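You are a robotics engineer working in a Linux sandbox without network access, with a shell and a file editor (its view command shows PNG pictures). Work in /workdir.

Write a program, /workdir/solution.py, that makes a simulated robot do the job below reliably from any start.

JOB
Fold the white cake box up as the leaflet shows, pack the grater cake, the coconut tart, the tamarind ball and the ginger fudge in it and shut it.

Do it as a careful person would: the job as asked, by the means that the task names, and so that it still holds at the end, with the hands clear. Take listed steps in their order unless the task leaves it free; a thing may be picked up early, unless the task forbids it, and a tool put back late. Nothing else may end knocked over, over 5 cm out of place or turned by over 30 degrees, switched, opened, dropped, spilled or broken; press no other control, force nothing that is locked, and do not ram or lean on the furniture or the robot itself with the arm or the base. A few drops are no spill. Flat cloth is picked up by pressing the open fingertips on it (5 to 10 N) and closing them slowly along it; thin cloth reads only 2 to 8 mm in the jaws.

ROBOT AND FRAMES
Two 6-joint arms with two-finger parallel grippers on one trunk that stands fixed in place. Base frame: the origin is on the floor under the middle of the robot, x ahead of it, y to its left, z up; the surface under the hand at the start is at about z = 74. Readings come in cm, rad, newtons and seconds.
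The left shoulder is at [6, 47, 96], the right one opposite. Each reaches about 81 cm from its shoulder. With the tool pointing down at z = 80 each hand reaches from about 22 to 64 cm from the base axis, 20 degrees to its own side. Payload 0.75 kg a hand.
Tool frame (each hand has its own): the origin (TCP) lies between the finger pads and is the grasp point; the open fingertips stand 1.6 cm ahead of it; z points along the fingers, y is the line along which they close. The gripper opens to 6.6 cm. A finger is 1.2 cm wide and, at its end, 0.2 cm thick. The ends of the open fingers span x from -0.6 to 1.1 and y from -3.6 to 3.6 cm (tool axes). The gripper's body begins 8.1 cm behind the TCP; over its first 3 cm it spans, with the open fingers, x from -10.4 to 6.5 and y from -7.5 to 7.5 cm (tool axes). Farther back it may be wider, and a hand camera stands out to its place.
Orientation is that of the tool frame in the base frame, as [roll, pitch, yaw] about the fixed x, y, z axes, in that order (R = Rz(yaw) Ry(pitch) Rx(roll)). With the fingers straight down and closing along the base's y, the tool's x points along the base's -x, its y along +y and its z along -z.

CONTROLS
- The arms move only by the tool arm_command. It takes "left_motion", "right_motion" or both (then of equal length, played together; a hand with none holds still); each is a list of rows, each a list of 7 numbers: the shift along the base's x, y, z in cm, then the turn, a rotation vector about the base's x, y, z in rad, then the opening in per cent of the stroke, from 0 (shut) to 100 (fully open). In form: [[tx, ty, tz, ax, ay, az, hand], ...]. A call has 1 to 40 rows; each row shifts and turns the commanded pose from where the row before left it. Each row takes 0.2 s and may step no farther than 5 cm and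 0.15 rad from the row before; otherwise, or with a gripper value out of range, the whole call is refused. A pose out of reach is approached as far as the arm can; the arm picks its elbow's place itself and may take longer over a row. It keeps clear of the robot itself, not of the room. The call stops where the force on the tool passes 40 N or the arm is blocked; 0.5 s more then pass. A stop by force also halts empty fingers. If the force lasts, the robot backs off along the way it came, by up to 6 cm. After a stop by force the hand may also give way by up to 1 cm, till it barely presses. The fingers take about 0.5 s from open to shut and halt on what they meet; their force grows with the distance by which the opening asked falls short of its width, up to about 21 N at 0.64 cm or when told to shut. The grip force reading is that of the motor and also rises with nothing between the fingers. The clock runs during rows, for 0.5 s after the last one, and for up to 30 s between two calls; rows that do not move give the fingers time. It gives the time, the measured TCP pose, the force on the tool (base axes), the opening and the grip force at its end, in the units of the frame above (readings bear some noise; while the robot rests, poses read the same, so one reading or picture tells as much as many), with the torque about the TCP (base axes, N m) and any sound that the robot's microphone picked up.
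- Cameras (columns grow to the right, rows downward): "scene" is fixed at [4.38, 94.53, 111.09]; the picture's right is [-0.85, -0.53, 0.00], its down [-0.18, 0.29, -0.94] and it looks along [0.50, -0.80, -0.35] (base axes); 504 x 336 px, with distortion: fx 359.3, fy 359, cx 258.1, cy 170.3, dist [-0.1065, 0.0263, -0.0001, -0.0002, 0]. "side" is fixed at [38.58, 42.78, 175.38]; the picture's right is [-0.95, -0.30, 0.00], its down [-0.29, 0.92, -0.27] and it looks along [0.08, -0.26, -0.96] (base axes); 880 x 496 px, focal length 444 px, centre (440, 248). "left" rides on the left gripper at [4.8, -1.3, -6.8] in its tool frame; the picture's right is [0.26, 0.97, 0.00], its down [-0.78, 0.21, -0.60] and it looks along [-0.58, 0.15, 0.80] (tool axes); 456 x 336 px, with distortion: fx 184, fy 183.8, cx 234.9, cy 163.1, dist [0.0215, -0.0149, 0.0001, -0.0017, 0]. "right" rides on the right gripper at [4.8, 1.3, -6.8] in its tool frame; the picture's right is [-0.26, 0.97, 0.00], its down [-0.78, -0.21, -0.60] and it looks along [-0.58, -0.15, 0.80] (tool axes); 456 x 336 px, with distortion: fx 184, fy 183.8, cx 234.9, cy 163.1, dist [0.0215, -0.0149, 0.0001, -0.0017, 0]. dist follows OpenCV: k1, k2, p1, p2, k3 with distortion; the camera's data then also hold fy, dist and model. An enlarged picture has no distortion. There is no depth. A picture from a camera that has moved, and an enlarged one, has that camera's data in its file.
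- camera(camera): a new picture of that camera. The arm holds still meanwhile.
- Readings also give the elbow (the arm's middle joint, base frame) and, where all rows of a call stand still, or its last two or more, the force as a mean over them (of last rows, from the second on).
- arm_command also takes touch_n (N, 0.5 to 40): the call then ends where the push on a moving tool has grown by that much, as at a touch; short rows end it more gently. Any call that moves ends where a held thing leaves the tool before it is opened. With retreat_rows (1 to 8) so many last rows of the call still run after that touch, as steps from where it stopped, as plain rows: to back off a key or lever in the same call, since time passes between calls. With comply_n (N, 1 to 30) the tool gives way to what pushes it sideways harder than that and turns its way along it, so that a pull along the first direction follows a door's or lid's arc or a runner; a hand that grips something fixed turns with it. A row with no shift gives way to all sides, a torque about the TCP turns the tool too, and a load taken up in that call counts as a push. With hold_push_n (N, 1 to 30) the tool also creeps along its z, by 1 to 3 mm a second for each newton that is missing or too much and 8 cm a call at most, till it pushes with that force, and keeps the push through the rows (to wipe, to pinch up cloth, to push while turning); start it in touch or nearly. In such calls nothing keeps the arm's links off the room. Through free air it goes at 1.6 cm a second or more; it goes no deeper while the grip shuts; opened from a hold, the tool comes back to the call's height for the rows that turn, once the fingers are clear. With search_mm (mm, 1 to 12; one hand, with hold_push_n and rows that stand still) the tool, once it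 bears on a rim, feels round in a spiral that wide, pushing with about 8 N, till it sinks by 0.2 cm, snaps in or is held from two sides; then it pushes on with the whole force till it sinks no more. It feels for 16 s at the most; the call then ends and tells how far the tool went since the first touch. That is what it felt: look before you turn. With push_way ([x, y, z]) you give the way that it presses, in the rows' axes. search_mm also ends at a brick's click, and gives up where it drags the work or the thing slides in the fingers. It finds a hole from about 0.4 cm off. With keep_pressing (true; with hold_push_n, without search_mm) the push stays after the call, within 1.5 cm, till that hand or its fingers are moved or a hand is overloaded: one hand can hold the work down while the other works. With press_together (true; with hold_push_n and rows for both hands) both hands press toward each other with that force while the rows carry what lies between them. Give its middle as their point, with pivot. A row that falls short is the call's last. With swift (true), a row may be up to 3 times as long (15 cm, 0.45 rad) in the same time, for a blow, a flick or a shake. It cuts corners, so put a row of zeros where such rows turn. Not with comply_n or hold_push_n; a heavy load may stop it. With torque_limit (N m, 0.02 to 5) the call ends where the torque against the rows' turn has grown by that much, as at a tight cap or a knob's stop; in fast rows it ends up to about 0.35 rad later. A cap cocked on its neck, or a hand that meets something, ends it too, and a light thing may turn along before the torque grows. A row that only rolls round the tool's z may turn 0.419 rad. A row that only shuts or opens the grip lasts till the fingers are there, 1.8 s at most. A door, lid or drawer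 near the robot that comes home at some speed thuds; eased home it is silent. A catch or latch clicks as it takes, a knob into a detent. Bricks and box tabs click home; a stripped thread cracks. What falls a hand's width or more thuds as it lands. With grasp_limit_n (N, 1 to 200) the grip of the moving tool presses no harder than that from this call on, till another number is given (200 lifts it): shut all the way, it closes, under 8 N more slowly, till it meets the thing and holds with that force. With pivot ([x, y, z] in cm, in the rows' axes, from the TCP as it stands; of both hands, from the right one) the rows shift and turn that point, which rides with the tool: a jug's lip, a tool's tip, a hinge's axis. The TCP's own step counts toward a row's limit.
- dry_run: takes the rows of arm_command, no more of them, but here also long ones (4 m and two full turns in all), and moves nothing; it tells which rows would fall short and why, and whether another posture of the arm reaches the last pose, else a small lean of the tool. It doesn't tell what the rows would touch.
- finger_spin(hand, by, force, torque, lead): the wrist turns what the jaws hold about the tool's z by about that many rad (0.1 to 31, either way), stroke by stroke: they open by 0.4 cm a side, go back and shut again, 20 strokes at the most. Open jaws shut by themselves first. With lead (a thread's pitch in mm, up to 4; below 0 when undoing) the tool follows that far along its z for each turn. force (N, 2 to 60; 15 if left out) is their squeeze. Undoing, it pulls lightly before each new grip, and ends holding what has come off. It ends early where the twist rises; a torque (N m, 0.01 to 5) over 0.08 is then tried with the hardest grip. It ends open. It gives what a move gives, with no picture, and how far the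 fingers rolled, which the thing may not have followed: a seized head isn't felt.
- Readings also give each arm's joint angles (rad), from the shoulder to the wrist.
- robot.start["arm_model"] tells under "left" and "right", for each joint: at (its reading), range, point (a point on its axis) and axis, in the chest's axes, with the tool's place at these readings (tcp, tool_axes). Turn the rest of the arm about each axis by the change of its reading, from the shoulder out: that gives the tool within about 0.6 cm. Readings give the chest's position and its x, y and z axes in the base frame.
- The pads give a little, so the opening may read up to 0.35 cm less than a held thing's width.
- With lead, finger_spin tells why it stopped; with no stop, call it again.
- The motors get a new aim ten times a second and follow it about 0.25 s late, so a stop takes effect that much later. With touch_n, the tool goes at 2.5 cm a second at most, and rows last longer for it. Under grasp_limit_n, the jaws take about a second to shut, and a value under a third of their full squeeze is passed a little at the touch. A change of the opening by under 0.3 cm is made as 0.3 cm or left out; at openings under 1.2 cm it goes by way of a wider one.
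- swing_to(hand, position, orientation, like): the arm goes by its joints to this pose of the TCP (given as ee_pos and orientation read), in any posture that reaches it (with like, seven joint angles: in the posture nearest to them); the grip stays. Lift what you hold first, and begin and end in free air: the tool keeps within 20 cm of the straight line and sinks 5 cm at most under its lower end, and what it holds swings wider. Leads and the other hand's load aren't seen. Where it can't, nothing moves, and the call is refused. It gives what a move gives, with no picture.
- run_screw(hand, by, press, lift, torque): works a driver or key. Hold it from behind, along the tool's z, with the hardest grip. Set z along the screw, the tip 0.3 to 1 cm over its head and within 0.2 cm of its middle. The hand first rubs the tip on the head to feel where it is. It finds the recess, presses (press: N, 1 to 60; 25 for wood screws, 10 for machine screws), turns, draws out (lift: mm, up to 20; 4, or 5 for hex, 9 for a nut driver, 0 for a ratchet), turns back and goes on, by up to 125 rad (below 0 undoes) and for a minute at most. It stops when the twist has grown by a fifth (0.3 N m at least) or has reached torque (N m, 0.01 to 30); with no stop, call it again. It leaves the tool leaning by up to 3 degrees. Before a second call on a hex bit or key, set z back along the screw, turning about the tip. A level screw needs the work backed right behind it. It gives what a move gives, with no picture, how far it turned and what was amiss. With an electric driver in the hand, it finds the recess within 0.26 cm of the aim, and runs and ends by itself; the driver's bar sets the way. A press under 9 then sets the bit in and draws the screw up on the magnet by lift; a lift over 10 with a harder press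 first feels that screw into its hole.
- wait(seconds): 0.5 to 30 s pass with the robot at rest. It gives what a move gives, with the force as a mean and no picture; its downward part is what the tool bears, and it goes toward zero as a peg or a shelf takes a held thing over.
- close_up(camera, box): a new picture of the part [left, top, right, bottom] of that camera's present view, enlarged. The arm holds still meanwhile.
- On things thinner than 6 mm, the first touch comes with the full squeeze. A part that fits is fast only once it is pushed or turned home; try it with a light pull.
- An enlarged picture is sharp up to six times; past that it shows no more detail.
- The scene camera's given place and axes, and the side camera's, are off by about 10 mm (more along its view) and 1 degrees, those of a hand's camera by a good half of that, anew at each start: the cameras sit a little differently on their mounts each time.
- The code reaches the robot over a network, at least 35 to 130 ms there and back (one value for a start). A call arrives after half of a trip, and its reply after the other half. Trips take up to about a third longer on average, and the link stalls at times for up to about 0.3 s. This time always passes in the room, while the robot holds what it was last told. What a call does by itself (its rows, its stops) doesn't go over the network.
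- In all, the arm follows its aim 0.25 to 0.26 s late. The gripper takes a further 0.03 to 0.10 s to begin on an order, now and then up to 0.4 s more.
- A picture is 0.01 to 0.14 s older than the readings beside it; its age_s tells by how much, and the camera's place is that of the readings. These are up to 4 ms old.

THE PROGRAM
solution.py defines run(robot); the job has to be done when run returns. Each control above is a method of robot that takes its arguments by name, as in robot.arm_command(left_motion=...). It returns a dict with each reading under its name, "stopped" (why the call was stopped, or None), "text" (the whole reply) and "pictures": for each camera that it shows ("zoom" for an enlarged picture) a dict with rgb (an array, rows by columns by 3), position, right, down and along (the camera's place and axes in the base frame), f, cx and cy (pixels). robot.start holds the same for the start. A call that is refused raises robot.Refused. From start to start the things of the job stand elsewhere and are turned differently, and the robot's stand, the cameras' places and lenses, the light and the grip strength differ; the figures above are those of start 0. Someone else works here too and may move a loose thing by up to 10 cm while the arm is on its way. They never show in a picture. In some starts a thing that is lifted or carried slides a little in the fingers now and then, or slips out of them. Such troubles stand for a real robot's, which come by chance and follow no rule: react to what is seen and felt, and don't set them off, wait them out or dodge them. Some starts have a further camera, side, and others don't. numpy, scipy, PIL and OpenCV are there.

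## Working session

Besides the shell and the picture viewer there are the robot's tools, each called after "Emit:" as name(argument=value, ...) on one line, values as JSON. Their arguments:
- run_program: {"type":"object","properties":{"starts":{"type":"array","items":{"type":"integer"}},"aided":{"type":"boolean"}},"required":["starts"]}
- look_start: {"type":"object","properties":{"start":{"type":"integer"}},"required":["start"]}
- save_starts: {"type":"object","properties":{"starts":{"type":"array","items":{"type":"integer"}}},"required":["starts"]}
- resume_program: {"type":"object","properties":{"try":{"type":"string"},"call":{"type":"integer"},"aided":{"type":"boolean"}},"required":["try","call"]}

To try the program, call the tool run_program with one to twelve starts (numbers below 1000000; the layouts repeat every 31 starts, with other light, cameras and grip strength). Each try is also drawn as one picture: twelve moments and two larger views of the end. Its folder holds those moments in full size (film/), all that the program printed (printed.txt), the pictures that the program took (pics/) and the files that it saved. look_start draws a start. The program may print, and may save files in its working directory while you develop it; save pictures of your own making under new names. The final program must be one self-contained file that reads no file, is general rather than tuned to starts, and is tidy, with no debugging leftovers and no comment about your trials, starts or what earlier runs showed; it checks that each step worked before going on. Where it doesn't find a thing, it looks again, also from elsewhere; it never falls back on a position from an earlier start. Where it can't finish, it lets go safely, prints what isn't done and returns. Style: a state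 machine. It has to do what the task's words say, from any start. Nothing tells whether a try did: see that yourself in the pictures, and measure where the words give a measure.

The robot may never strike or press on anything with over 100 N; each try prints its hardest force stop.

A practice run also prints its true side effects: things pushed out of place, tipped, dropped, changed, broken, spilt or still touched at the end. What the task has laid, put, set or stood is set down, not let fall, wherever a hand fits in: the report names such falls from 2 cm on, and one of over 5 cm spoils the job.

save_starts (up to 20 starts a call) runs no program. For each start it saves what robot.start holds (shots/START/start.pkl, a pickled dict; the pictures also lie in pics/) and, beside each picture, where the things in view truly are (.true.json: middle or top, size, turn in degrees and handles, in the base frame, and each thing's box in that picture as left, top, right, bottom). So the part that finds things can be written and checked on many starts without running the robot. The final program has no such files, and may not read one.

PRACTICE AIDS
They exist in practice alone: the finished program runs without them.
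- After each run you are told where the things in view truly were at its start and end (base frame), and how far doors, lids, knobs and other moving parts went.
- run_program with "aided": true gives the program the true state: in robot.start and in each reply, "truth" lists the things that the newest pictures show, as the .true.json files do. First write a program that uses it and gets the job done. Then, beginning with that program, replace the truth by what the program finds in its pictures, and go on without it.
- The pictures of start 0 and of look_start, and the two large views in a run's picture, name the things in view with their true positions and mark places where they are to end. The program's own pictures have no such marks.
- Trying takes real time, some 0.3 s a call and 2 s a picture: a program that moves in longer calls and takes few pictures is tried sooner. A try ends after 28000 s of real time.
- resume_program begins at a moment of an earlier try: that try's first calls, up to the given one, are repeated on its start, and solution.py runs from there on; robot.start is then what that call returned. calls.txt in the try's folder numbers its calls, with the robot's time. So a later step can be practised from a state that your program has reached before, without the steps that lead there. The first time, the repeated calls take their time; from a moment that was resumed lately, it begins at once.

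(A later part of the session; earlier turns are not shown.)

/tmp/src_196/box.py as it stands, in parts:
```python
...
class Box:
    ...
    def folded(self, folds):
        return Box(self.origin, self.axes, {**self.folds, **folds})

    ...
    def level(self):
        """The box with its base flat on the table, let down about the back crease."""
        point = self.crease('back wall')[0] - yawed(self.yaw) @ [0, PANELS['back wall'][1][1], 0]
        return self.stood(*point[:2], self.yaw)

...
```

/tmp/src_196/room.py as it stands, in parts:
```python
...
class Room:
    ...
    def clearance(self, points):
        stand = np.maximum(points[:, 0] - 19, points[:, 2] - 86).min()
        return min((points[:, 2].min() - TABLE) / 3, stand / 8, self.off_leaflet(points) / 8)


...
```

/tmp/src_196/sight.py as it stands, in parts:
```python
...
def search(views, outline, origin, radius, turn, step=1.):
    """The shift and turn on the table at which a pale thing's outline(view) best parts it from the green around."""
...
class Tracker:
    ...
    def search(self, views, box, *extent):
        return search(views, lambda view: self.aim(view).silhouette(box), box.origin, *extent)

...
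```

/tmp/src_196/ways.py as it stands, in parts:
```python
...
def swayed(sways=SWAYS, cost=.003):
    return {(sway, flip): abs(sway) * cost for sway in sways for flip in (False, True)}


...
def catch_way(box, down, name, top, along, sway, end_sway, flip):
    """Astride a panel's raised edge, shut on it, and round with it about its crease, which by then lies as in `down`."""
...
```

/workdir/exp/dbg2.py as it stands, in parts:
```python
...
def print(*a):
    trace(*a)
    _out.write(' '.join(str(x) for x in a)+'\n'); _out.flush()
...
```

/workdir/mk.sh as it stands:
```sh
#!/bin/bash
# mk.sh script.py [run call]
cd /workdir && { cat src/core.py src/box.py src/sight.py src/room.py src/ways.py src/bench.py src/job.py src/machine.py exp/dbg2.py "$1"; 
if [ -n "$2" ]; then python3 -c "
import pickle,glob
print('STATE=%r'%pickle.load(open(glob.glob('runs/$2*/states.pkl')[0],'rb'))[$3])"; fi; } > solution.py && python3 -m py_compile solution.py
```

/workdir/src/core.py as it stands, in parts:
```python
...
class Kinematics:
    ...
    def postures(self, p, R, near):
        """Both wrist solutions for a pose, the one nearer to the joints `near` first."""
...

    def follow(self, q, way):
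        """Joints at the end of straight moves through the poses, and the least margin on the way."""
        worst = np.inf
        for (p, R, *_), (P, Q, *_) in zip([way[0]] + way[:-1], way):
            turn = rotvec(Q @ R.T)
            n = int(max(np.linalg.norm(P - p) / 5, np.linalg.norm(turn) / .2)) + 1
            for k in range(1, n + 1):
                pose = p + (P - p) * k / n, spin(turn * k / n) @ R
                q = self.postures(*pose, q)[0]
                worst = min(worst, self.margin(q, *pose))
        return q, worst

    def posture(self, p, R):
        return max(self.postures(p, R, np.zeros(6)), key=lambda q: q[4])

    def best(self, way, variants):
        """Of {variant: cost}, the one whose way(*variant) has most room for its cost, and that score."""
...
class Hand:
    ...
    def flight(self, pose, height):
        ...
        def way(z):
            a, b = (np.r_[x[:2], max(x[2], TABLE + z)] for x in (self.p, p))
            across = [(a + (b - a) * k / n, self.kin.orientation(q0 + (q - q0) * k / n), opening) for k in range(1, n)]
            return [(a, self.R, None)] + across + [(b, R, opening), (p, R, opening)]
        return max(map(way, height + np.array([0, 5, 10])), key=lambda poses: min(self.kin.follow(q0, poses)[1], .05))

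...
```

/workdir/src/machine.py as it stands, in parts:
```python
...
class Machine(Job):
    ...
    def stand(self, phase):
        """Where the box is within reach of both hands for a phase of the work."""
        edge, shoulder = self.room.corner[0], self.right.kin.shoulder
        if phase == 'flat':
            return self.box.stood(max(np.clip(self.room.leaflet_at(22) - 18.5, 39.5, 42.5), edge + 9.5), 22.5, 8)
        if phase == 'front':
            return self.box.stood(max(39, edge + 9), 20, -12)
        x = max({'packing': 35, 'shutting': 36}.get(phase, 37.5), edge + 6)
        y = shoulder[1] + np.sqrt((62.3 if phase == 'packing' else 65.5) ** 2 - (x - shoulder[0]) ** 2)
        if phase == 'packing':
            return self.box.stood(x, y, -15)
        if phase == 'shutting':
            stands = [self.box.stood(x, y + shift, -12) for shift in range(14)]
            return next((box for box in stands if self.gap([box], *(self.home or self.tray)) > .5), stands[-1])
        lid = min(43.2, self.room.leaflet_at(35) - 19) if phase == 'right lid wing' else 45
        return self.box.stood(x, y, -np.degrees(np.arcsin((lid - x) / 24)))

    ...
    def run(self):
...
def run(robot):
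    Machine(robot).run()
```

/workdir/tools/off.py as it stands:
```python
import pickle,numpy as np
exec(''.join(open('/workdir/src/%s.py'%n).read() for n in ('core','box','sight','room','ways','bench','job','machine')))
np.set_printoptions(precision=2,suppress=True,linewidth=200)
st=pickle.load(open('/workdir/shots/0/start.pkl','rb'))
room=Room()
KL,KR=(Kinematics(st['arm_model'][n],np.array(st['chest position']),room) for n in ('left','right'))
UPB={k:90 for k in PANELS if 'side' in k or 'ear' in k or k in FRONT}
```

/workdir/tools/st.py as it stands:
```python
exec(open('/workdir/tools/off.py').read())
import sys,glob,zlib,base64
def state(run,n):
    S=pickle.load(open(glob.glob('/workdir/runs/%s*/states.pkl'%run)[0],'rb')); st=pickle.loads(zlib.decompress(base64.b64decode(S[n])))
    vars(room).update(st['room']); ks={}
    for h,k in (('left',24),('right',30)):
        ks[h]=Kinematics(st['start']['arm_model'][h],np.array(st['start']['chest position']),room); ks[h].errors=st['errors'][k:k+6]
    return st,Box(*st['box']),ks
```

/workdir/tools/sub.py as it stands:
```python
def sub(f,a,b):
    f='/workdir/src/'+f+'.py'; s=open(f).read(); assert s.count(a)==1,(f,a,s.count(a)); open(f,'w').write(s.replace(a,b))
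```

```bash
cd /workdir; cat > /tmp/a.py <<'E'
exec(open('/workdir/tools/st.py').read())
st,box,ks=state('209_start135',418)
k=ks['left']; print(k.upper,k.fore,k.offset,k.shoulder)
flat=box.level().folded({'lid':0,'back wall':0})
name='right lid wing'
variants = {(along, sway, end, flip): .02 * kk + abs(sway) * .002 + abs(sway - end) * .003 + abs(end) * .001
            for kk, along in enumerate((24,22)) for sway, flip in swayed() if sway > -30 for end in {sway, 0}}
way=lambda *v:catch_way(box,flat,name,174,*v)
print(k.best(way,variants))
for v in variants:
    if v[0]==24 and v[1]==v[2]:
        ps=way(*v); q=k.posture(*ps[0][:2]); ms=[]
        for p in ps[:4]:
            q=k.postures(*p[:2],q)[0]; ms.append((round(k.upper+k.fore-np.linalg.norm(p[0]-p[1]@k.offset-k.shoulder),1), round(k.room.clearance(p[0]+k.HULL@p[1].T),2)))
        print(v, round(k.follow(k.posture(*ps[0][:2]),ps)[1],2), k.posture(*ps[0][:2]).round(2), ms)
E
python3 /tmp/a.py; ls runs/209_start135/ runs/209_start135/film | head -40
```

```text
30.590235370130777 30.000654992849743 [ 0.01  0.01 19.98] [ 5.99 46.99 96.  ]
(np.float64(-0.012095849120836638), (24, 30, 30, False))
(24, 0, 0, False) -0.67 [ 0.48  1.29  0.2  -0.28  2.16  1.77] [(np.float64(-2.0), np.float64(1.92)), (np.float64(1.1), np.float64(1.74)), (np.float64(1.8), np.float64(1.81)), (np.float64(1.4), np.float64(1.99))]
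(24, 0, 0, True) -0.67 [ 0.48  1.29  0.2  -0.28  2.16 -1.37] [(np.float64(-2.0), np.float64(1.92)), (np.float64(1.1), np.float64(1.74)), (np.float64(1.8), np.float64(1.81)), (np.float64(1.4), np.float64(1.99))]
(24, -10, -10, False) -0.86 [ 0.53  1.31  0.2  -0.45  2.19  1.72] [(np.float64(-2.6), np.float64(1.95)), (np.float64(0.5), np.float64(1.78)), (np.float64(1.2), np.float64(1.85)), (np.float64(0.8), np.float64(2.03))]
(24, -10, -10, True) -0.85 [ 0.53  1.31  0.2  -0.46  2.19 -1.42] [(np.float64(-2.6), np.float64(1.95)), (np.float64(0.5), np.float64(1.78)), (np.float64(1.2), np.float64(1.85)), (np.float64(0.8), np.float64(2.03))]
(24, 10, 10, False) -0.44 [ 0.42  1.27  0.2  -0.11  2.13  1.81] [(np.float64(-1.3), np.float64(1.87)), (np.float64(1.8), np.float64(1.7)), (np.float64(2.5), np.float64(1.77)), (np.float64(2.1), np.float64(1.95))]
(24, 10, 10, True) -0.81 [ 0.42  1.27  0.2  -0.11  2.13 -1.33] [(np.float64(-1.3), np.float64(1.87)), (np.float64(1.8), np.float64(1.7)), (np.float64(2.5), np.float64(1.77)), (np.float64(2.1), np.float64(1.95))]
(24, -20, -20, False) -0.99 [ 0.58  1.35  0.2  -0.63  2.21  1.67] [(np.float64(-3.0), np.float64(1.98)), (np.float64(-0.0), np.float64(1.55)), (np.float64(0.7), np.float64(1.55)), (np.float64(0.3), np.float64(2.06))]
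(24, -20, -20, True) -0.98 [ 0.58  1.35  0.2  -0.63  2.21 -1.47] [(np.float64(-3.0), np.float64(1.98)), (np.float64(0.0), np.float64(1.15)), (np.float64(0.7), np.float64(1.15)), (np.float64(0.3), np.float64(1.96))]
(24, 20, 20, False) -0.17 [0.36 1.26 0.2  0.06 2.09 1.84] [(np.float64(-0.5), np.float64(1.82)), (np.float64(2.6), np.float64(1.65)), (np.float64(3.3), np.float64(1.72)), (np.float64(2.9), np.float64(1.9))]
(24, 20, 20, True) -0.47 [ 0.36  1.26  0.2   0.05  2.1  -1.3 ] [(np.float64(-0.5), np.float64(1.82)), (np.float64(2.6), np.float64(1.65)), (np.float64(3.3), np.float64(1.72)), (np.float64(2.9), np.float64(1.9))]
(24, 30, 30, False) 0.08 [0.3  1.14 0.43 0.21 1.94 1.84] [(np.float64(0.4), np.float64(1.76)), (np.float64(3.4), np.float64(1.59)), (np.float64(4.1), np.float64(1.66)), (np.float64(3.8), np.float64(1.84))]
(24, 30, 30, True) -0.36 [ 0.3   1.14  0.44  0.21  1.94 -1.3 ] [(np.float64(0.4), np.float64(1.76)), (np.float64(3.4), np.float64(1.59)), (np.float64(4.1), np.float64(1.66)), (np.float64(3.8), np.float64(1.84))]
runs/209_start135/:
calls.txt
film
film.png
looks.pkl
out.txt
pics
printed.txt
solution.py
states.pkl
trace.txt

runs/209_start135/film:
00_0s.png
01_38s.png
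02_87s.png
03_132s.png
04_186s.png
05_298s.png
06_422s.png
07_659s.png
08_772s.png
09_908s.png
10_1123s.png
11_1144s.png
```

```bash
cd /workdir; for r in runs/{195,197,209}_*; do python3 - "$r" <<'E'
import sys,re
L=open(sys.argv[1]+'/out.txt').read().split('\n'); o=[]
for i,l in enumerate(L):
    if re.match(r'\d+ raise_wing',l):
        blk=[]
        for m in L[i+1:]:
            if re.match(r'\d+ [a-z]',m): break
            blk.append(m)
        pos=[re.search(r'\(([^)]*)\)',m)[1] for m in blk if re.match(r'   \d+ 0\.\d\d',m)]
        v=[m.strip()[2:] for m in blk if m.startswith('      l [')]
        o.append('%s(%s)%s'%(l.split()[2][0],pos[0] if pos else '',v[0].replace(', ',',') if v else 'X'))
print(sys.argv[1][5:].replace('_start','/'),*o)
E
done
```

```text
195/41 r(37.3 10.2 -14)[24,30,30,0] m0.12 l(37.7 10.4 -18)[24,10,10,0] m0.30
195/52 r(37.4 10.6 -15)[24,30,30,0] m0.11 l(37.6 10.5 -18)[24,10,10,0] m0.33
195/63 r(37.4 10.7 -14)[24,30,30,0] m0.15 l(37.5 10.0 -19)[24,10,10,0] m0.25 l(37.4 10.6 -19)[22,10,10,0] m0.27
195/64 r(37.6 10.6 -14)[24,30,30,0] m0.12 l(37.4 10.7 -18)[24,10,10,0] m0.31
195/69 r(41.0 8.3 -6)[24,30,30,0] m0.15 l(41.0 8.2 -10)[24,10,10,0] m0.35
195/70 r(37.3 10.7 -13)[24,30,30,0] m0.14 l(37.3 10.7 -18)[24,10,10,0] m0.34
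195/71 r(37.3 10.4 -14)[24,30,30,0] m0.12 l(37.6 10.6 -19)[24,10,10,0] m0.25
195/74 r(37.5 10.4 -14)[24,30,30,0] m0.11 l(37.7 10.4 -19)[24,10,10,0] m0.33
195/75 r(37.9 10.6 -13)[24,30,30,0] m0.14 l(37.7 10.6 -18)[24,10,10,0] m0.30
195/77 r(37.5 10.5 -14)[24,30,30,0] m0.12 l(37.7 10.5 -18)[24,10,10,0] m0.28
195/78 r(37.5 10.5 -13)[24,30,30,0] m0.14 l(37.6 10.4 -17)[24,10,10,0] m0.35
195/79 r(37.7 10.6 -3)[24,20,20,0] m0.23 l(37.5 10.4 -18)[24,10,10,0] m0.36
197/104 r(37.3 10.5 -15)X r(37.5 10.1 -14)[24,30,30,0] m0.13 l(37.5 10.5 -18)[24,10,10,0] m0.27
197/107 r(37.7 10.4 -14)[24,30,30,0] m0.13 l(37.7 10.5 -17)[24,10,10,0] m0.32
197/111 r(40.2 9.4 -7)[24,30,30,0] m0.14 l(39.8 9.1 -12)[24,10,10,0] m0.34
197/112 r(37.1 10.5 -15)[24,30,30,0] m0.11 l(37.4 10.5 -19)[24,10,10,0] m0.27
197/113 r(37.7 10.4 -13)[24,30,30,0] m0.13 l(37.6 10.5 -18)[24,10,10,0] m0.34
197/115 r(39.0 9.6 -11)[24,30,30,0] m0.14 l(39.1 9.3 -15)[24,10,10,0] m0.34
197/116 r(37.5 10.5 -13)[24,30,30,0] m0.15 l(37.5 10.6 -18)[24,10,10,0] m0.31
197/93
197/96 r(37.3 10.8 -14)[24,30,30,0] m0.17 l(37.6 10.5 -17)[24,10,10,0] m0.32
197/97 r(37.5 10.5 -13)[24,30,30,0] m0.17 l(37.6 10.4 -18)[24,10,10,0] m0.29
197/98 r(37.3 10.6 -14)[24,30,30,0] m0.16 l(37.6 10.4 -18)[24,10,10,0] m0.32
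197/99 r(37.3 10.1 -15)[24,30,30,0] m0.11 l(37.5 10.3 -18)[24,10,10,0] m0.30
209/125 r(37.5 10.2 -14)[24,30,30,0] m0.14 l(37.4 10.7 -18)[24,10,10,0] m0.31
209/129 r(37.2 10.3 -14)[24,30,30,0] m0.14 l(37.6 10.4 -18)[24,10,10,0] m0.31
209/135 r(37.4 10.3 -15)X r(37.5 9.9 -15)X r(38.1 9.6 -13)X r(38.7 9.3 -12)X r(39.3 9.1 -10)[24,30,30,0] m0.13 l(37.5 10.5 -19)[24,10,10,0] m0.27
209/138 r(37.4 10.3 -14)[24,30,30,0] m0.11 l(37.4 10.3 -18)[24,10,10,0] m0.29 l(38.6 11.0 -24)[24,0,0,0] m0.30
209/144 r(37.7 10.3 -14)[24,30,30,0] m0.09 l(37.6 10.5 -19)[24,10,10,0] m0.33
209/148 r(37.7 10.5 -9)[24,30,30,0] m0.27 l(37.6 10.6 -18)[24,10,10,0] m0.33
209/149 r(37.2 10.1 -14)[24,30,30,0] m0.12 l(37.3 10.2 -19)[24,10,10,0] m0.33
209/150 r(37.3 10.2 -5)[24,20,20,0] m0.26 l(37.5 10.5 -18)[24,10,10,0] m0.36
209/151 r(37.6 10.6 -13)[24,30,30,0] m0.16 l(37.6 10.3 -18)[24,10,10,0] m0.33
209/152 r(37.6 10.5 -14)[24,30,30,0] m0.10 l(37.6 10.5 -17)[24,10,10,0] m0.27
209/153 r(37.4 10.4 -14)[24,30,30,0] m0.12 l(37.4 10.3 -19)[24,10,10,0] m0.33
209/154 r(37.6 10.5 -13)[24,30,30,0] m0.14 r(37.3 11.4 -5)[24,-10,-10,1] m0.23 l(37.6 10.4 -18)[24,10,10,0] m0.31
```

```bash
cd /workdir; grep -h -B4 -A1 "passed its limit\|did not get" runs/209_start125/out.txt runs/209_start129/out.txt | cut -c1-170; echo; for r in runs/{195,197,209}_*; do grep -h "^[a-z_]*[ a-z]*: " $r/out.txt | cut -c1-75 | sed "s|^|${r:5:3}/${r:14} |" | uniq; done
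```

```text
   433 0.85 1.3s (38.2 11.8 -21) d[-0.3  0.1  0. ] -1 flap=70/61
433 raise_back t739
   437 0.86 0.6s (38.2 11.7 -21) d[-0.3 -0.   0. ] -1
      l [0, 0] m0.30
raise_back: stopped in row 10 (right hand): the force on the tool passed its limit at 40 N (the readings are from after the stop); the commanded pose is now the measured 
   447 0.90 3.5s (37.7 10.9 -21) d[-0.4 -0.1  0.1] 0 bwall=8/8
--
   75 0.96 0.2s (49.8 13.3 91) d[-0.2 -0.5 -0.1] -0
  ! 76 left  n: row 1 (row 1: the arm would meet the other arm; short by 1.2 cm and 0.035 rad)
  ! 77 left  n: row 1 (row 1: the arm would meet the other arm; short by 1.2 cm and 0.035 rad)
  ! 78 left  n: row 1 (row 1: the arm would meet the other arm; short by 1.2 cm and 0.035 rad)
place_blank: the left hand did not get to its pose
  ! 79 left  n: row 4 (row 4: the arm would meet the other arm; short by 3.0 cm and 0.035 rad)

195/63 raise_side left side: the box is not where it was
195/70 move_tray: the tray was not found
195/70 pack grater cake: the grater cake is not where it was
195/70 pack grater cake: the right hand did not get through
195/74 pack ginger fudge: the ginger fudge has been moved
197/104 raise_wing right lid wing: stopped in row 2 (left hand): the force on the t
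197/107 pack grater cake: the fingers came down on something
197/113 pack tamarind ball: stopped in row 8 (right hand): the held thing left the 
197/93 lift_front: the right hand did not get to its pose
197/93 roll_front: the box is not where it was
197/93 roll_front: the inner wall slipped away
197/93 roll_front: the front wall fell back
197/93 roll_front: the inner wall slipped away
197/97 pack ginger fudge: the ginger fudge is not in the hand
197/97 pack ginger fudge: stopped in row 14 (right hand): the held thing left the 
197/99 pack tamarind ball: no way for the right arm
209/125 raise_back: stopped in row 10 (right hand): the force on the tool passed it
209/129 place_blank: the left hand did not get to its pose
209/129 pack coconut tart: the coconut tart has been moved
209/135 raise_wing right lid wing: stopped in row 34 (left hand): the force on the 
209/135 raise_wing right lid wing: stopped in row 2 (left hand): the force on the t
209/151 pack grater cake: the right hand did not get through
```

```bash
cd /workdir; grep "^43[3-9] \|^44[0-7] " runs/209_start125/trace.txt | cut -c1-120; echo; grep "^6[6-9] \|^7[0-9] \|^8[0-9] " runs/209_start129/trace.txt | cut -c1-130; grep -B8 -A12 "no way for" runs/197_start99/out.txt | cut -c1-130
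```

```text
433 0.85 1.3s (38.2 11.8 -21) d[-0.3  0.1  0. ] -1 flap=70/61
433 raise_back t739
434 32r l w0.00 (-0.0 34.6 9.2) F -7 -6 3
437 0.86 0.6s (38.2 11.7 -21) d[-0.3 -0.   0. ] -1
438 2r l w0.00 (-0.2 34.5 8.8) F 12 8 -5
439 4r l w0.00 (0.0 34.1 2.4) F -9 -5 5
440 2r l w0.00 (-0.2 31.9 0.6) F 2 1 2
441 22r STOP l w0.00 (0.0 26.8 6.1) F -9 -5 3
442 6r l w3.00 (-0.1 31.8 7.3) (-0.0 29.9 9.7) F -1 -2 -4
443 27r l w6.58 (-11.3 18.3 22.6) (-13.5 24.5 22.7) F 10 1 2
444 6r r w3.00 (0.9 -4.5 5.5) (-2.0 -4.0 5.5) F 3 14 -5
445 12r r w6.57 (9.8 -31.4 21.4) (7.5 -25.3 21.3) F 6 11 1
447 0.90 3.5s (37.7 10.9 -21) d[-0.4 -0.1  0.1] 0 bwall=8/8
447 raise_back t768

66 15rP l w0.00 (-4.7 -13.0 0.3) F 13 8 9
67 2rP l w0.00 (-5.4 -12.9 0.3) F 12 7 9
68 5r l w0.00 (-5.7 -12.1 8.3) F 1 0 -6
71 0.96 0.2s (49.8 13.3 91) d[-0.2 -0.5 -0.1] -0
71 place_blank t99
72 12r l w0.00 (-9.1 9.4 8.7) F 13 11 -1
75 0.96 0.2s (49.8 13.3 91) d[-0.2 -0.5 -0.1] -0
76 2r l w0.00 (-9.1 9.4 8.7) F 12 9 0
77 2r l w0.00 (-9.1 9.4 8.7) F 10 10 1
78 2r l w0.00 (-9.1 9.4 8.7) F 11 8 -1
79 6r l w3.00 (-10.0 10.6 8.8) (-8.1 8.2 8.8) F 6 5 -3
80 14r l w6.60 (19.5 15.7 21.9) (26.1 15.6 22.0) F -3 -5 -2
81 6r r w6.60 (-34.4 14.5 21.1) (-27.8 14.3 21.2) F 9 -8 3
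83 0.96 0.1s (49.7 13.4 91) d[-0.3 -0.4 -0. ] -0
83 place_blank t112
84 14r l w0.00 (-10.2 11.2 7.3) F 14 9 0
86 0.96 0.1s (49.7 13.3 91) d[-0.3 -0.5 -0.1] -0
87 2r l w0.00 (-10.7 10.8 8.2) F 2 0 -6
88 4r l w0.00 (-10.3 11.5 1.2) F -4 -2 4
89 2r l w0.00 (-10.5 10.8 1.4) F 12 10 2
      width 3.70
462 pack coconut tart t775
      see 465 tart [0.2 0.9] 0
      r [50, 0, 26, 1] m0.21
      see 469 ball [ 6.2 25. ] 0 fudge [1.7 1.3] -43 tart [0.3 0.9] 0
   476 0.82 0.2s (35.8 7.8 -15) d[0.  0.7 0.1] 1 Rwing=98/?
      width 4.46
480 pack tamarind ball t805
pack tamarind ball: no way for the right arm
   486 0.87 0.1s (35.7 7.7 -16) d[-0.   0.6  0.1] -0 Rwing=98/103
486 pack tamarind ball t814
pack tamarind ball: no way for the right arm
   492 0.87 0.1s (35.7 7.7 -16) d[-0.   0.6  0.1] -0
492 pack tamarind ball t820
pack tamarind ball: no way for the right arm
   498 0.88 0.1s (35.7 7.7 -16) d[-0.   0.6  0.1] -0 Rwing=95/103
498 pack tamarind ball t827
pack tamarind ball: no way for the right arm
   504 0.87 0.3s (35.7 7.7 -16) d[-0.   0.6  0.1] -0 Rwing=94/103
504 pack tamarind ball t833
pack tamarind ball: no way for the right arm
   510 0.86 0.3s (35.7 7.7 -16) d[-0.   0.6  0.1] -0 Rwing=93/103
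510 pack tamarind ball t840
pack tamarind ball: no way for the right arm
   516 0.87 0.3s (35.7 7.7 -16) d[-0.   0.6  0.1] -0 Rwing=91/103
516 pack tamarind ball t847
Gave up at pack: the sweets are not all packed, the lid is not shut.
END 519
```

```bash
cd /workdir; cp -r src /tmp/src_209; cat > /tmp/e.py <<'E'
exec(open('/workdir/tools/sub.py').read())
sub('core','''    def follow(self, q, way):''','''    def drawn_in(self, p, R):
        """The place nearest to p, at its height, that the arm reaches with its elbow still bent."""
        d = p - R @ self.offset - self.shoulder
        most = np.sqrt(max((self.upper + self.fore - 1.5) ** 2 - d[2] ** 2, 0))
        return p - max(0, 1 - most / np.linalg.norm(d[:2])) * d * [1, 1, 0]

    def follow(self, q, way):''')
sub('core','''            return [(a, self.R, None)] + across + [(b, R, opening), (p, R, opening)]
''','''            high = [(a, self.R, None)] + across + [(b, R, opening)]
            return [(self.kin.drawn_in(P, Q), Q, W) for P, Q, W in high] + [(p, R, opening)]
''')
sub('machine','min(43.2, self','min(40.5, self')
E
python3 /tmp/e.py; cat exp/t1.py; cat > exp/t1.py <<'E'
def script(j):
    j.tries.clear(); j.run()
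E
./mk.sh exp/t1.py 209_start151 460
```

```text
def script(j):
    j.until='seat_front'
    roll=j.step
    def step(state,*a):
        if j.tries['roll_front']>0 and state.__name__=='roll_front': raise SystemError('second roll')
        return roll(state,*a)
    j.step=step
    j.run()
```

Emit:
resume_program(try="209_start151", call=460, aided=true)

```text
start 151: the program ran to its end; ended at 1015 s after 146 calls; force stops 0; side effects: none; picture: runs/210_start151/film.png
truly, at the start (base frame, cm): white cake box middle [47.6, 32.9, 74.1], turned 6.0 degrees; grater cake middle [52.3, -2.8, 75.5], turned 180.0 degrees; white cake box inside top [47.6, 33.1, 74.3], turned 6.0 degrees; coconut tart middle [44.4, -2.2, 75.4], turned 176.0 degrees; tamarind ball middle [51.7, -11.2, 75.7], turned 176.0 degrees; ginger fudge middle [43.7, -10.6, 75.4], turned -104.0 degrees; cracked valve middle [37.0, -58.0, 75.0], turned -90.0 degrees; new valve middle [45.0, -67.0, 75.0], turned -90.0 degrees; white cake box left front ear middle [38.3, 20.5, 74.1], turned to -0.0 degrees (shut 90.0, open 0.0); white cake box left side middle [37.0, 31.7, 74.1], turned to 0.0 degrees (shut 90.0, open 0.0); white cake box front wall middle [48.8, 21.9, 74.1], turned to -0.0 degrees (shut 90.0, open 0.0); white cake box wall top middle [49.2, 19.1, 74.1], turned to -0.0 degrees (shut 90.0, open 0.0); white cake box inner wall middle [49.5, 16.4, 74.1], turned to 0.0 degrees (shut 90.0, open 0.0); pump piston middle [60.0, -75.0, 81.9], turned -90.0 degrees; white cake box left back ear middle [35.8, 42.7, 74.1], turned to 0.0 degrees (shut 90.0, open 0.0); white cake box back wall middle [46.3, 44.0, 74.1], turned to -0.0 degrees (shut 90.0, open 0.0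)
truly, at the end (base frame, cm): white cake box middle [36.7, 15.5, 74.1], turned -11.0 degrees; grater cake middle [40.0, 16.8, 75.4], turned -101.0 degrees; white cake box inside top [36.7, 15.7, 74.3], turned -11.0 degrees; coconut tart middle [33.4, 13.4, 75.3], turned -157.0 degrees; tamarind ball middle [39.4, 12.1, 75.6], turned -156.0 degrees; ginger fudge middle [34.1, 19.4, 75.3], turned -101.0 degrees; white cake box left back ear middle [33.0, 24.8, 76.6], turned to 89.5 degrees (shut 90.0, open 0.0); white cake box back wall middle [38.4, 24.1, 76.6], turned to 87.6 degrees (shut 90.0, open 0.0); white cake box right back ear middle [43.6, 22.7, 76.6], turned to 89.5 degrees (shut 90.0, open 0.0); cooling tray middle [46.9, -6.7, 74.6], turned 175.0 degrees; white cake box lid middle [36.8, 16.2, 78.7], turned to 94.7 degrees (shut 90.0, open 0.0); white cake box left lid wing middle [29.6, 17.4, 76.8], turned to 102.0 degrees (shut 90.0, open 0.0); white cake box left side middle [28.7, 17.1, 76.6], turned to 89.6 degrees (shut 90.0, open 0.0); white cake box wall top middle [35.1, 7.4, 79.1], turned to 89.3 degrees (shut 90.0, open 0.0); white cake box right lid wing middle [43.9, 14.6, 76.8], turned to 102.0 degrees (shut 90.0, open 0.0); white cake box right front ear middle [40.2, 6.4, 76.6], turned to 89.6 degrees (shut 90.0, open 0.0)
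truly, parts that move: white cake box left front ear turns from 90 (shut) to 0 (open) degrees: -0 at the start, -29 to 157.3 on the way, 89.6 at the end; white cake box left side turns from 90 (shut) to 0 (open) degrees: 0 at the start, 0 to 148.6 on the way, 89.6 at the end; white cake box front wall turns from 90 (shut) to 0 (open) degrees: -0 at the start, -5 to 91.3 on the way, 89.4 at the end; white cake box wall top turns from 90 (shut) to 0 (open) degrees: -0 at the start, -6.4 to 97.6 on the way, 89.3 at the end; white cake box inner wall turns from 90 (shut) to 0 (open) degrees: 0 at the start, -11.1 to 102 on the way, 89.9 at the end; white cake box left back ear turns from 90 (shut) to 0 (open) degrees: 0 at the start, -29.6 to 157 on the way, 89.5 at the end; white cake box back wall turns from 90 (shut) to 0 (open) degrees: -0 at the start, -2.8 to 90.5 on the way, 87.6 at the end; white cake box right front ear turns from 90 (shut) to 0 (open) degrees: -0 at the start, -20.6 to 156.9 on the way, 89.6 at the end
```

```bash
cd /workdir; cut -c1-120 runs/210_start151/out.txt | head -50; grep -n "carry" runs/209_start135/out.txt; cat > exp/t1.py <<'E'
def script(j):
    j.until='raise_flap'; j.run()
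E
./mk.sh exp/t1.py 209_start135 $(grep -B8 "^402 raise_wing" runs/209_start135/out.txt | grep carry | tail -1 | cut -d' ' -f1); grep -B8 "^402 raise_wing" runs/209_start135/out.txt | grep carry
```

```text
460 pack grater cake t782
      see 463 cake [0.7 0.7] 2 ball [0.3 0.6] 0
      r [20, 0, 26, 1] m0.06
   476 0.80 0.2s (36.0 7.7 -15) d[-0.3  0.5  0.1] 0 fwall=90/89 top=86/90 inner=93/89 bwall=36/36 lid=9/? flap=62/61 Lsi
      width 3.57
480 pack coconut tart t815
      see 483 fudge [0.6 1.9] -33 tart [-0.1  0.8] 0 ball [0.1 0.8] 0
      r [50, 0, 10, 1] m0.23
   494 0.83 0.2s (36.0 7.7 -15) d[-0.3  0.5  0.1] 0
      width 4.45
498 pack tamarind ball t841
      see 502 fudge [0.1 0.1] 9 ball [-0.   0.3] 0
      r [50, 0, 16, 0] m0.27
   513 0.86 0.2s (36.0 7.7 -15) d[-0.3  0.5  0.1] 0
      width 3.17
517 pack ginger fudge t873
      see 520 fudge [0.2 0.4] 1
      r [50, 0, 26, 0] m0.22
   531 0.83 0.2s (36.0 7.7 -15) d[-0.3  0.5  0.1] 0
      width 2.98
535 check_packing t900
   539 0.86 0.1s (35.9 7.6 -15) d[-0.4  0.4  0. ] 0
      see 539 cake [0.7 0.3] -3 ball [0.3 0.4] 0 tart [0.2 0.4] 0 fudge [0.1 0.4] 1
539 carry t905
   544 0.86 0.2s (36.0 7.6 -15) d[-0.3  0.4  0.1] 0
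      l [3, 0, 0] m0.28
   552 0.84 0.1s (36.2 14.2 -11) d[-0.3  0.4  0.1] -0
552 shut t925
   557 0.88 0.2s (36.2 14.3 -11) d[-0.3  0.5  0.1] -0
      r [0, 48, 0] m0.19
   565 0.84 0.2s (36.4 15.0 -11) d[-0.2  0.4  0. ] -0
      l [0, 0] m0.49
   572 0.82 0.8s (36.5 15.0 -12) d[-0.2  0.4  0. ] 0 bwall=90/90 lid=29/30
   576 0.75 1.6s (36.5 14.9 -12) d[-0.2  0.5  0. ] 0 lid=60/58
   584 0.84 0.6s (36.6 15.4 -11) d[-0.2  0.5  0.1] 1 lid=94/95 flap=85/85
   588 0.93 2.1s (36.5 16.0 -11) d[-0.2  0.5  0.1] 0 inner=93/?
588 move_tray t984
      see 591
      tray [ 30. -26.] [ 54.3 -12.3] 84 true ([54.6, -12.9], 175.0)
      r [35, 10, 1] m0.25
      see 602
      tray [ 30. -26.] [46.6 -6.4] 86 true ([46.9, -6.7], 175.0)
The box is folded, packed and shut.
END 606
64:256 carry t366
96:389 carry t571
132:519 carry t759
151:601 carry t877
180:700 carry t1032
389 carry t571
```

Emit:
resume_program(try="209_start135", call=389, aided=true)

```text
start 135: the program ran to its end; ended at 716 s after 91 calls; force stops 0; side effects: sweet tray was pushed out of place; sweet box is still touched; picture: runs/211_start135/film.png
truly, at the start (base frame, cm): white cake box middle [51.6, 41.8, 74.1], turned 10.0 degrees; grater cake middle [42.9, -8.3, 75.5], turned -16.0 degrees; white cake box inside top [51.5, 42.0, 74.3], turned 10.0 degrees; coconut tart middle [50.4, -11.1, 75.4], turned -20.0 degrees; tamarind ball middle [45.8, -0.5, 75.7], turned -20.0 degrees; ginger fudge middle [53.3, -3.2, 75.4], turned 60.0 degrees; cooling tray middle [48.1, -5.8, 74.6], turned -20.0 degrees; white cake box left front ear middle [43.1, 28.9, 74.1], turned to -0.0 degrees (shut 90.0, open 0.0); white cake box left side middle [41.1, 40.0, 74.1], turned to 0.0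 degrees (shut 90.0, open 0.0); white cake box front wall middle [53.5, 30.9, 74.1], turned to -0.0 degrees (shut 90.0, open 0.0); white cake box wall top middle [54.0, 28.1, 74.1], turned to -0.0 degrees (shut 90.0, open 0.0); white cake box inner wall middle [54.4, 25.4, 74.1], turned to 0.0 degrees (shut 90.0, open 0.0); white cake box left back ear middle [39.2, 50.9, 74.1], turned to 0.0 degrees (shut 90.0, open 0.0); white cake box back wall middle [49.6, 52.8, 74.1], turned to -0.0 degrees (shut 90.0, open 0.0); white cake box right front ear middle [63.9, 32.6, 74.1], turned to -0.0 degrees (shut 90.0, open 0.0); white cake box right side middle [62.0, 43.7, 74.1], turned to 0.0 degrees (shut 90.0, open 0.0)
truly, at the end (base frame, cm): white cake box middle [39.1, 10.6, 74.1], turned -24.0 degrees; grater cake middle [47.9, -15.7, 75.5], turned -16.0 degrees; white cake box inside top [39.2, 10.7, 74.3], turned -24.0 degrees; coconut tart middle [56.2, -17.6, 75.4], turned -18.0 degrees; tamarind ball middle [51.2, -7.2, 75.7], turned -18.0 degrees; ginger fudge middle [58.8, -9.6, 75.4], turned 62.0 degrees; white cake box inner wall middle [35.9, 3.3, 76.6], turned to 89.9 degrees (shut 90.0, open 0.0); white cake box front wall middle [35.6, 2.6, 76.6], turned to 89.4 degrees (shut 90.0, open 0.0); white cake box wall top middle [35.8, 2.9, 79.1], turned to 89.3 degrees (shut 90.0, open 0.0); white cake box left front ear middle [31.0, 5.0, 76.6], turned to 89.6 degrees (shut 90.0, open 0.0); white cake box left lid wing middle [40.8, 33.7, 76.9], turned to 88.9 degrees (shut 90.0, open 0.0); white cake box right front ear middle [40.6, 0.8, 76.6], turned to 89.6 degrees (shut 90.0, open 0.0); white cake box left side middle [31.6, 13.8, 76.6], turned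 to 90.1 degrees (shut 90.0, open 0.0); white cake box right side middle [46.6, 7.3, 76.6], turned to 89.4 degrees (shut 90.0, open 0.0); white cake box left back ear middle [37.6, 20.6, 76.6], turned to 84.9 degrees (shut 90.0, open 0.0); white cake box right back ear middle [47.5, 16.2, 76.6], turned to 85.7 degrees (shut 90.0, open 0.0)
truly, parts that move: white cake box left front ear turns from 90 (shut) to 0 (open) degrees: -0 at the start, -55.1 to 156 on the way, 89.6 at the end; white cake box left side turns from 90 (shut) to 0 (open) degrees: 0 at the start, 0 to 155.6 on the way, 90.1 at the end; white cake box front wall turns from 90 (shut) to 0 (open) degrees: -0 at the start, -5.3 to 91 on the way, 89.4 at the end; white cake box wall top turns from 90 (shut) to 0 (open) degrees: -0 at the start, -6.1 to 97.3 on the way, 89.3 at the end; white cake box inner wall turns from 90 (shut) to 0 (open) degrees: 0 at the start, -12.5 to 107.6 on the way, 89.9 at the end; white cake box left back ear turns from 90 (shut) to 0 (open) degrees: 0 at the start, -55.5 to 156.4 on the way, 84.9 at the end; white cake box back wall turns from 90 (shut) to 0 (open) degrees: -0 at the start, -2.7 to 57.7 on the way, 3.8 at the end; white cake box right front ear turns from 90 (shut) to 0 (open) degrees: -0 at the start, -21.9 to 158 on the way, 89.6 at the end
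```

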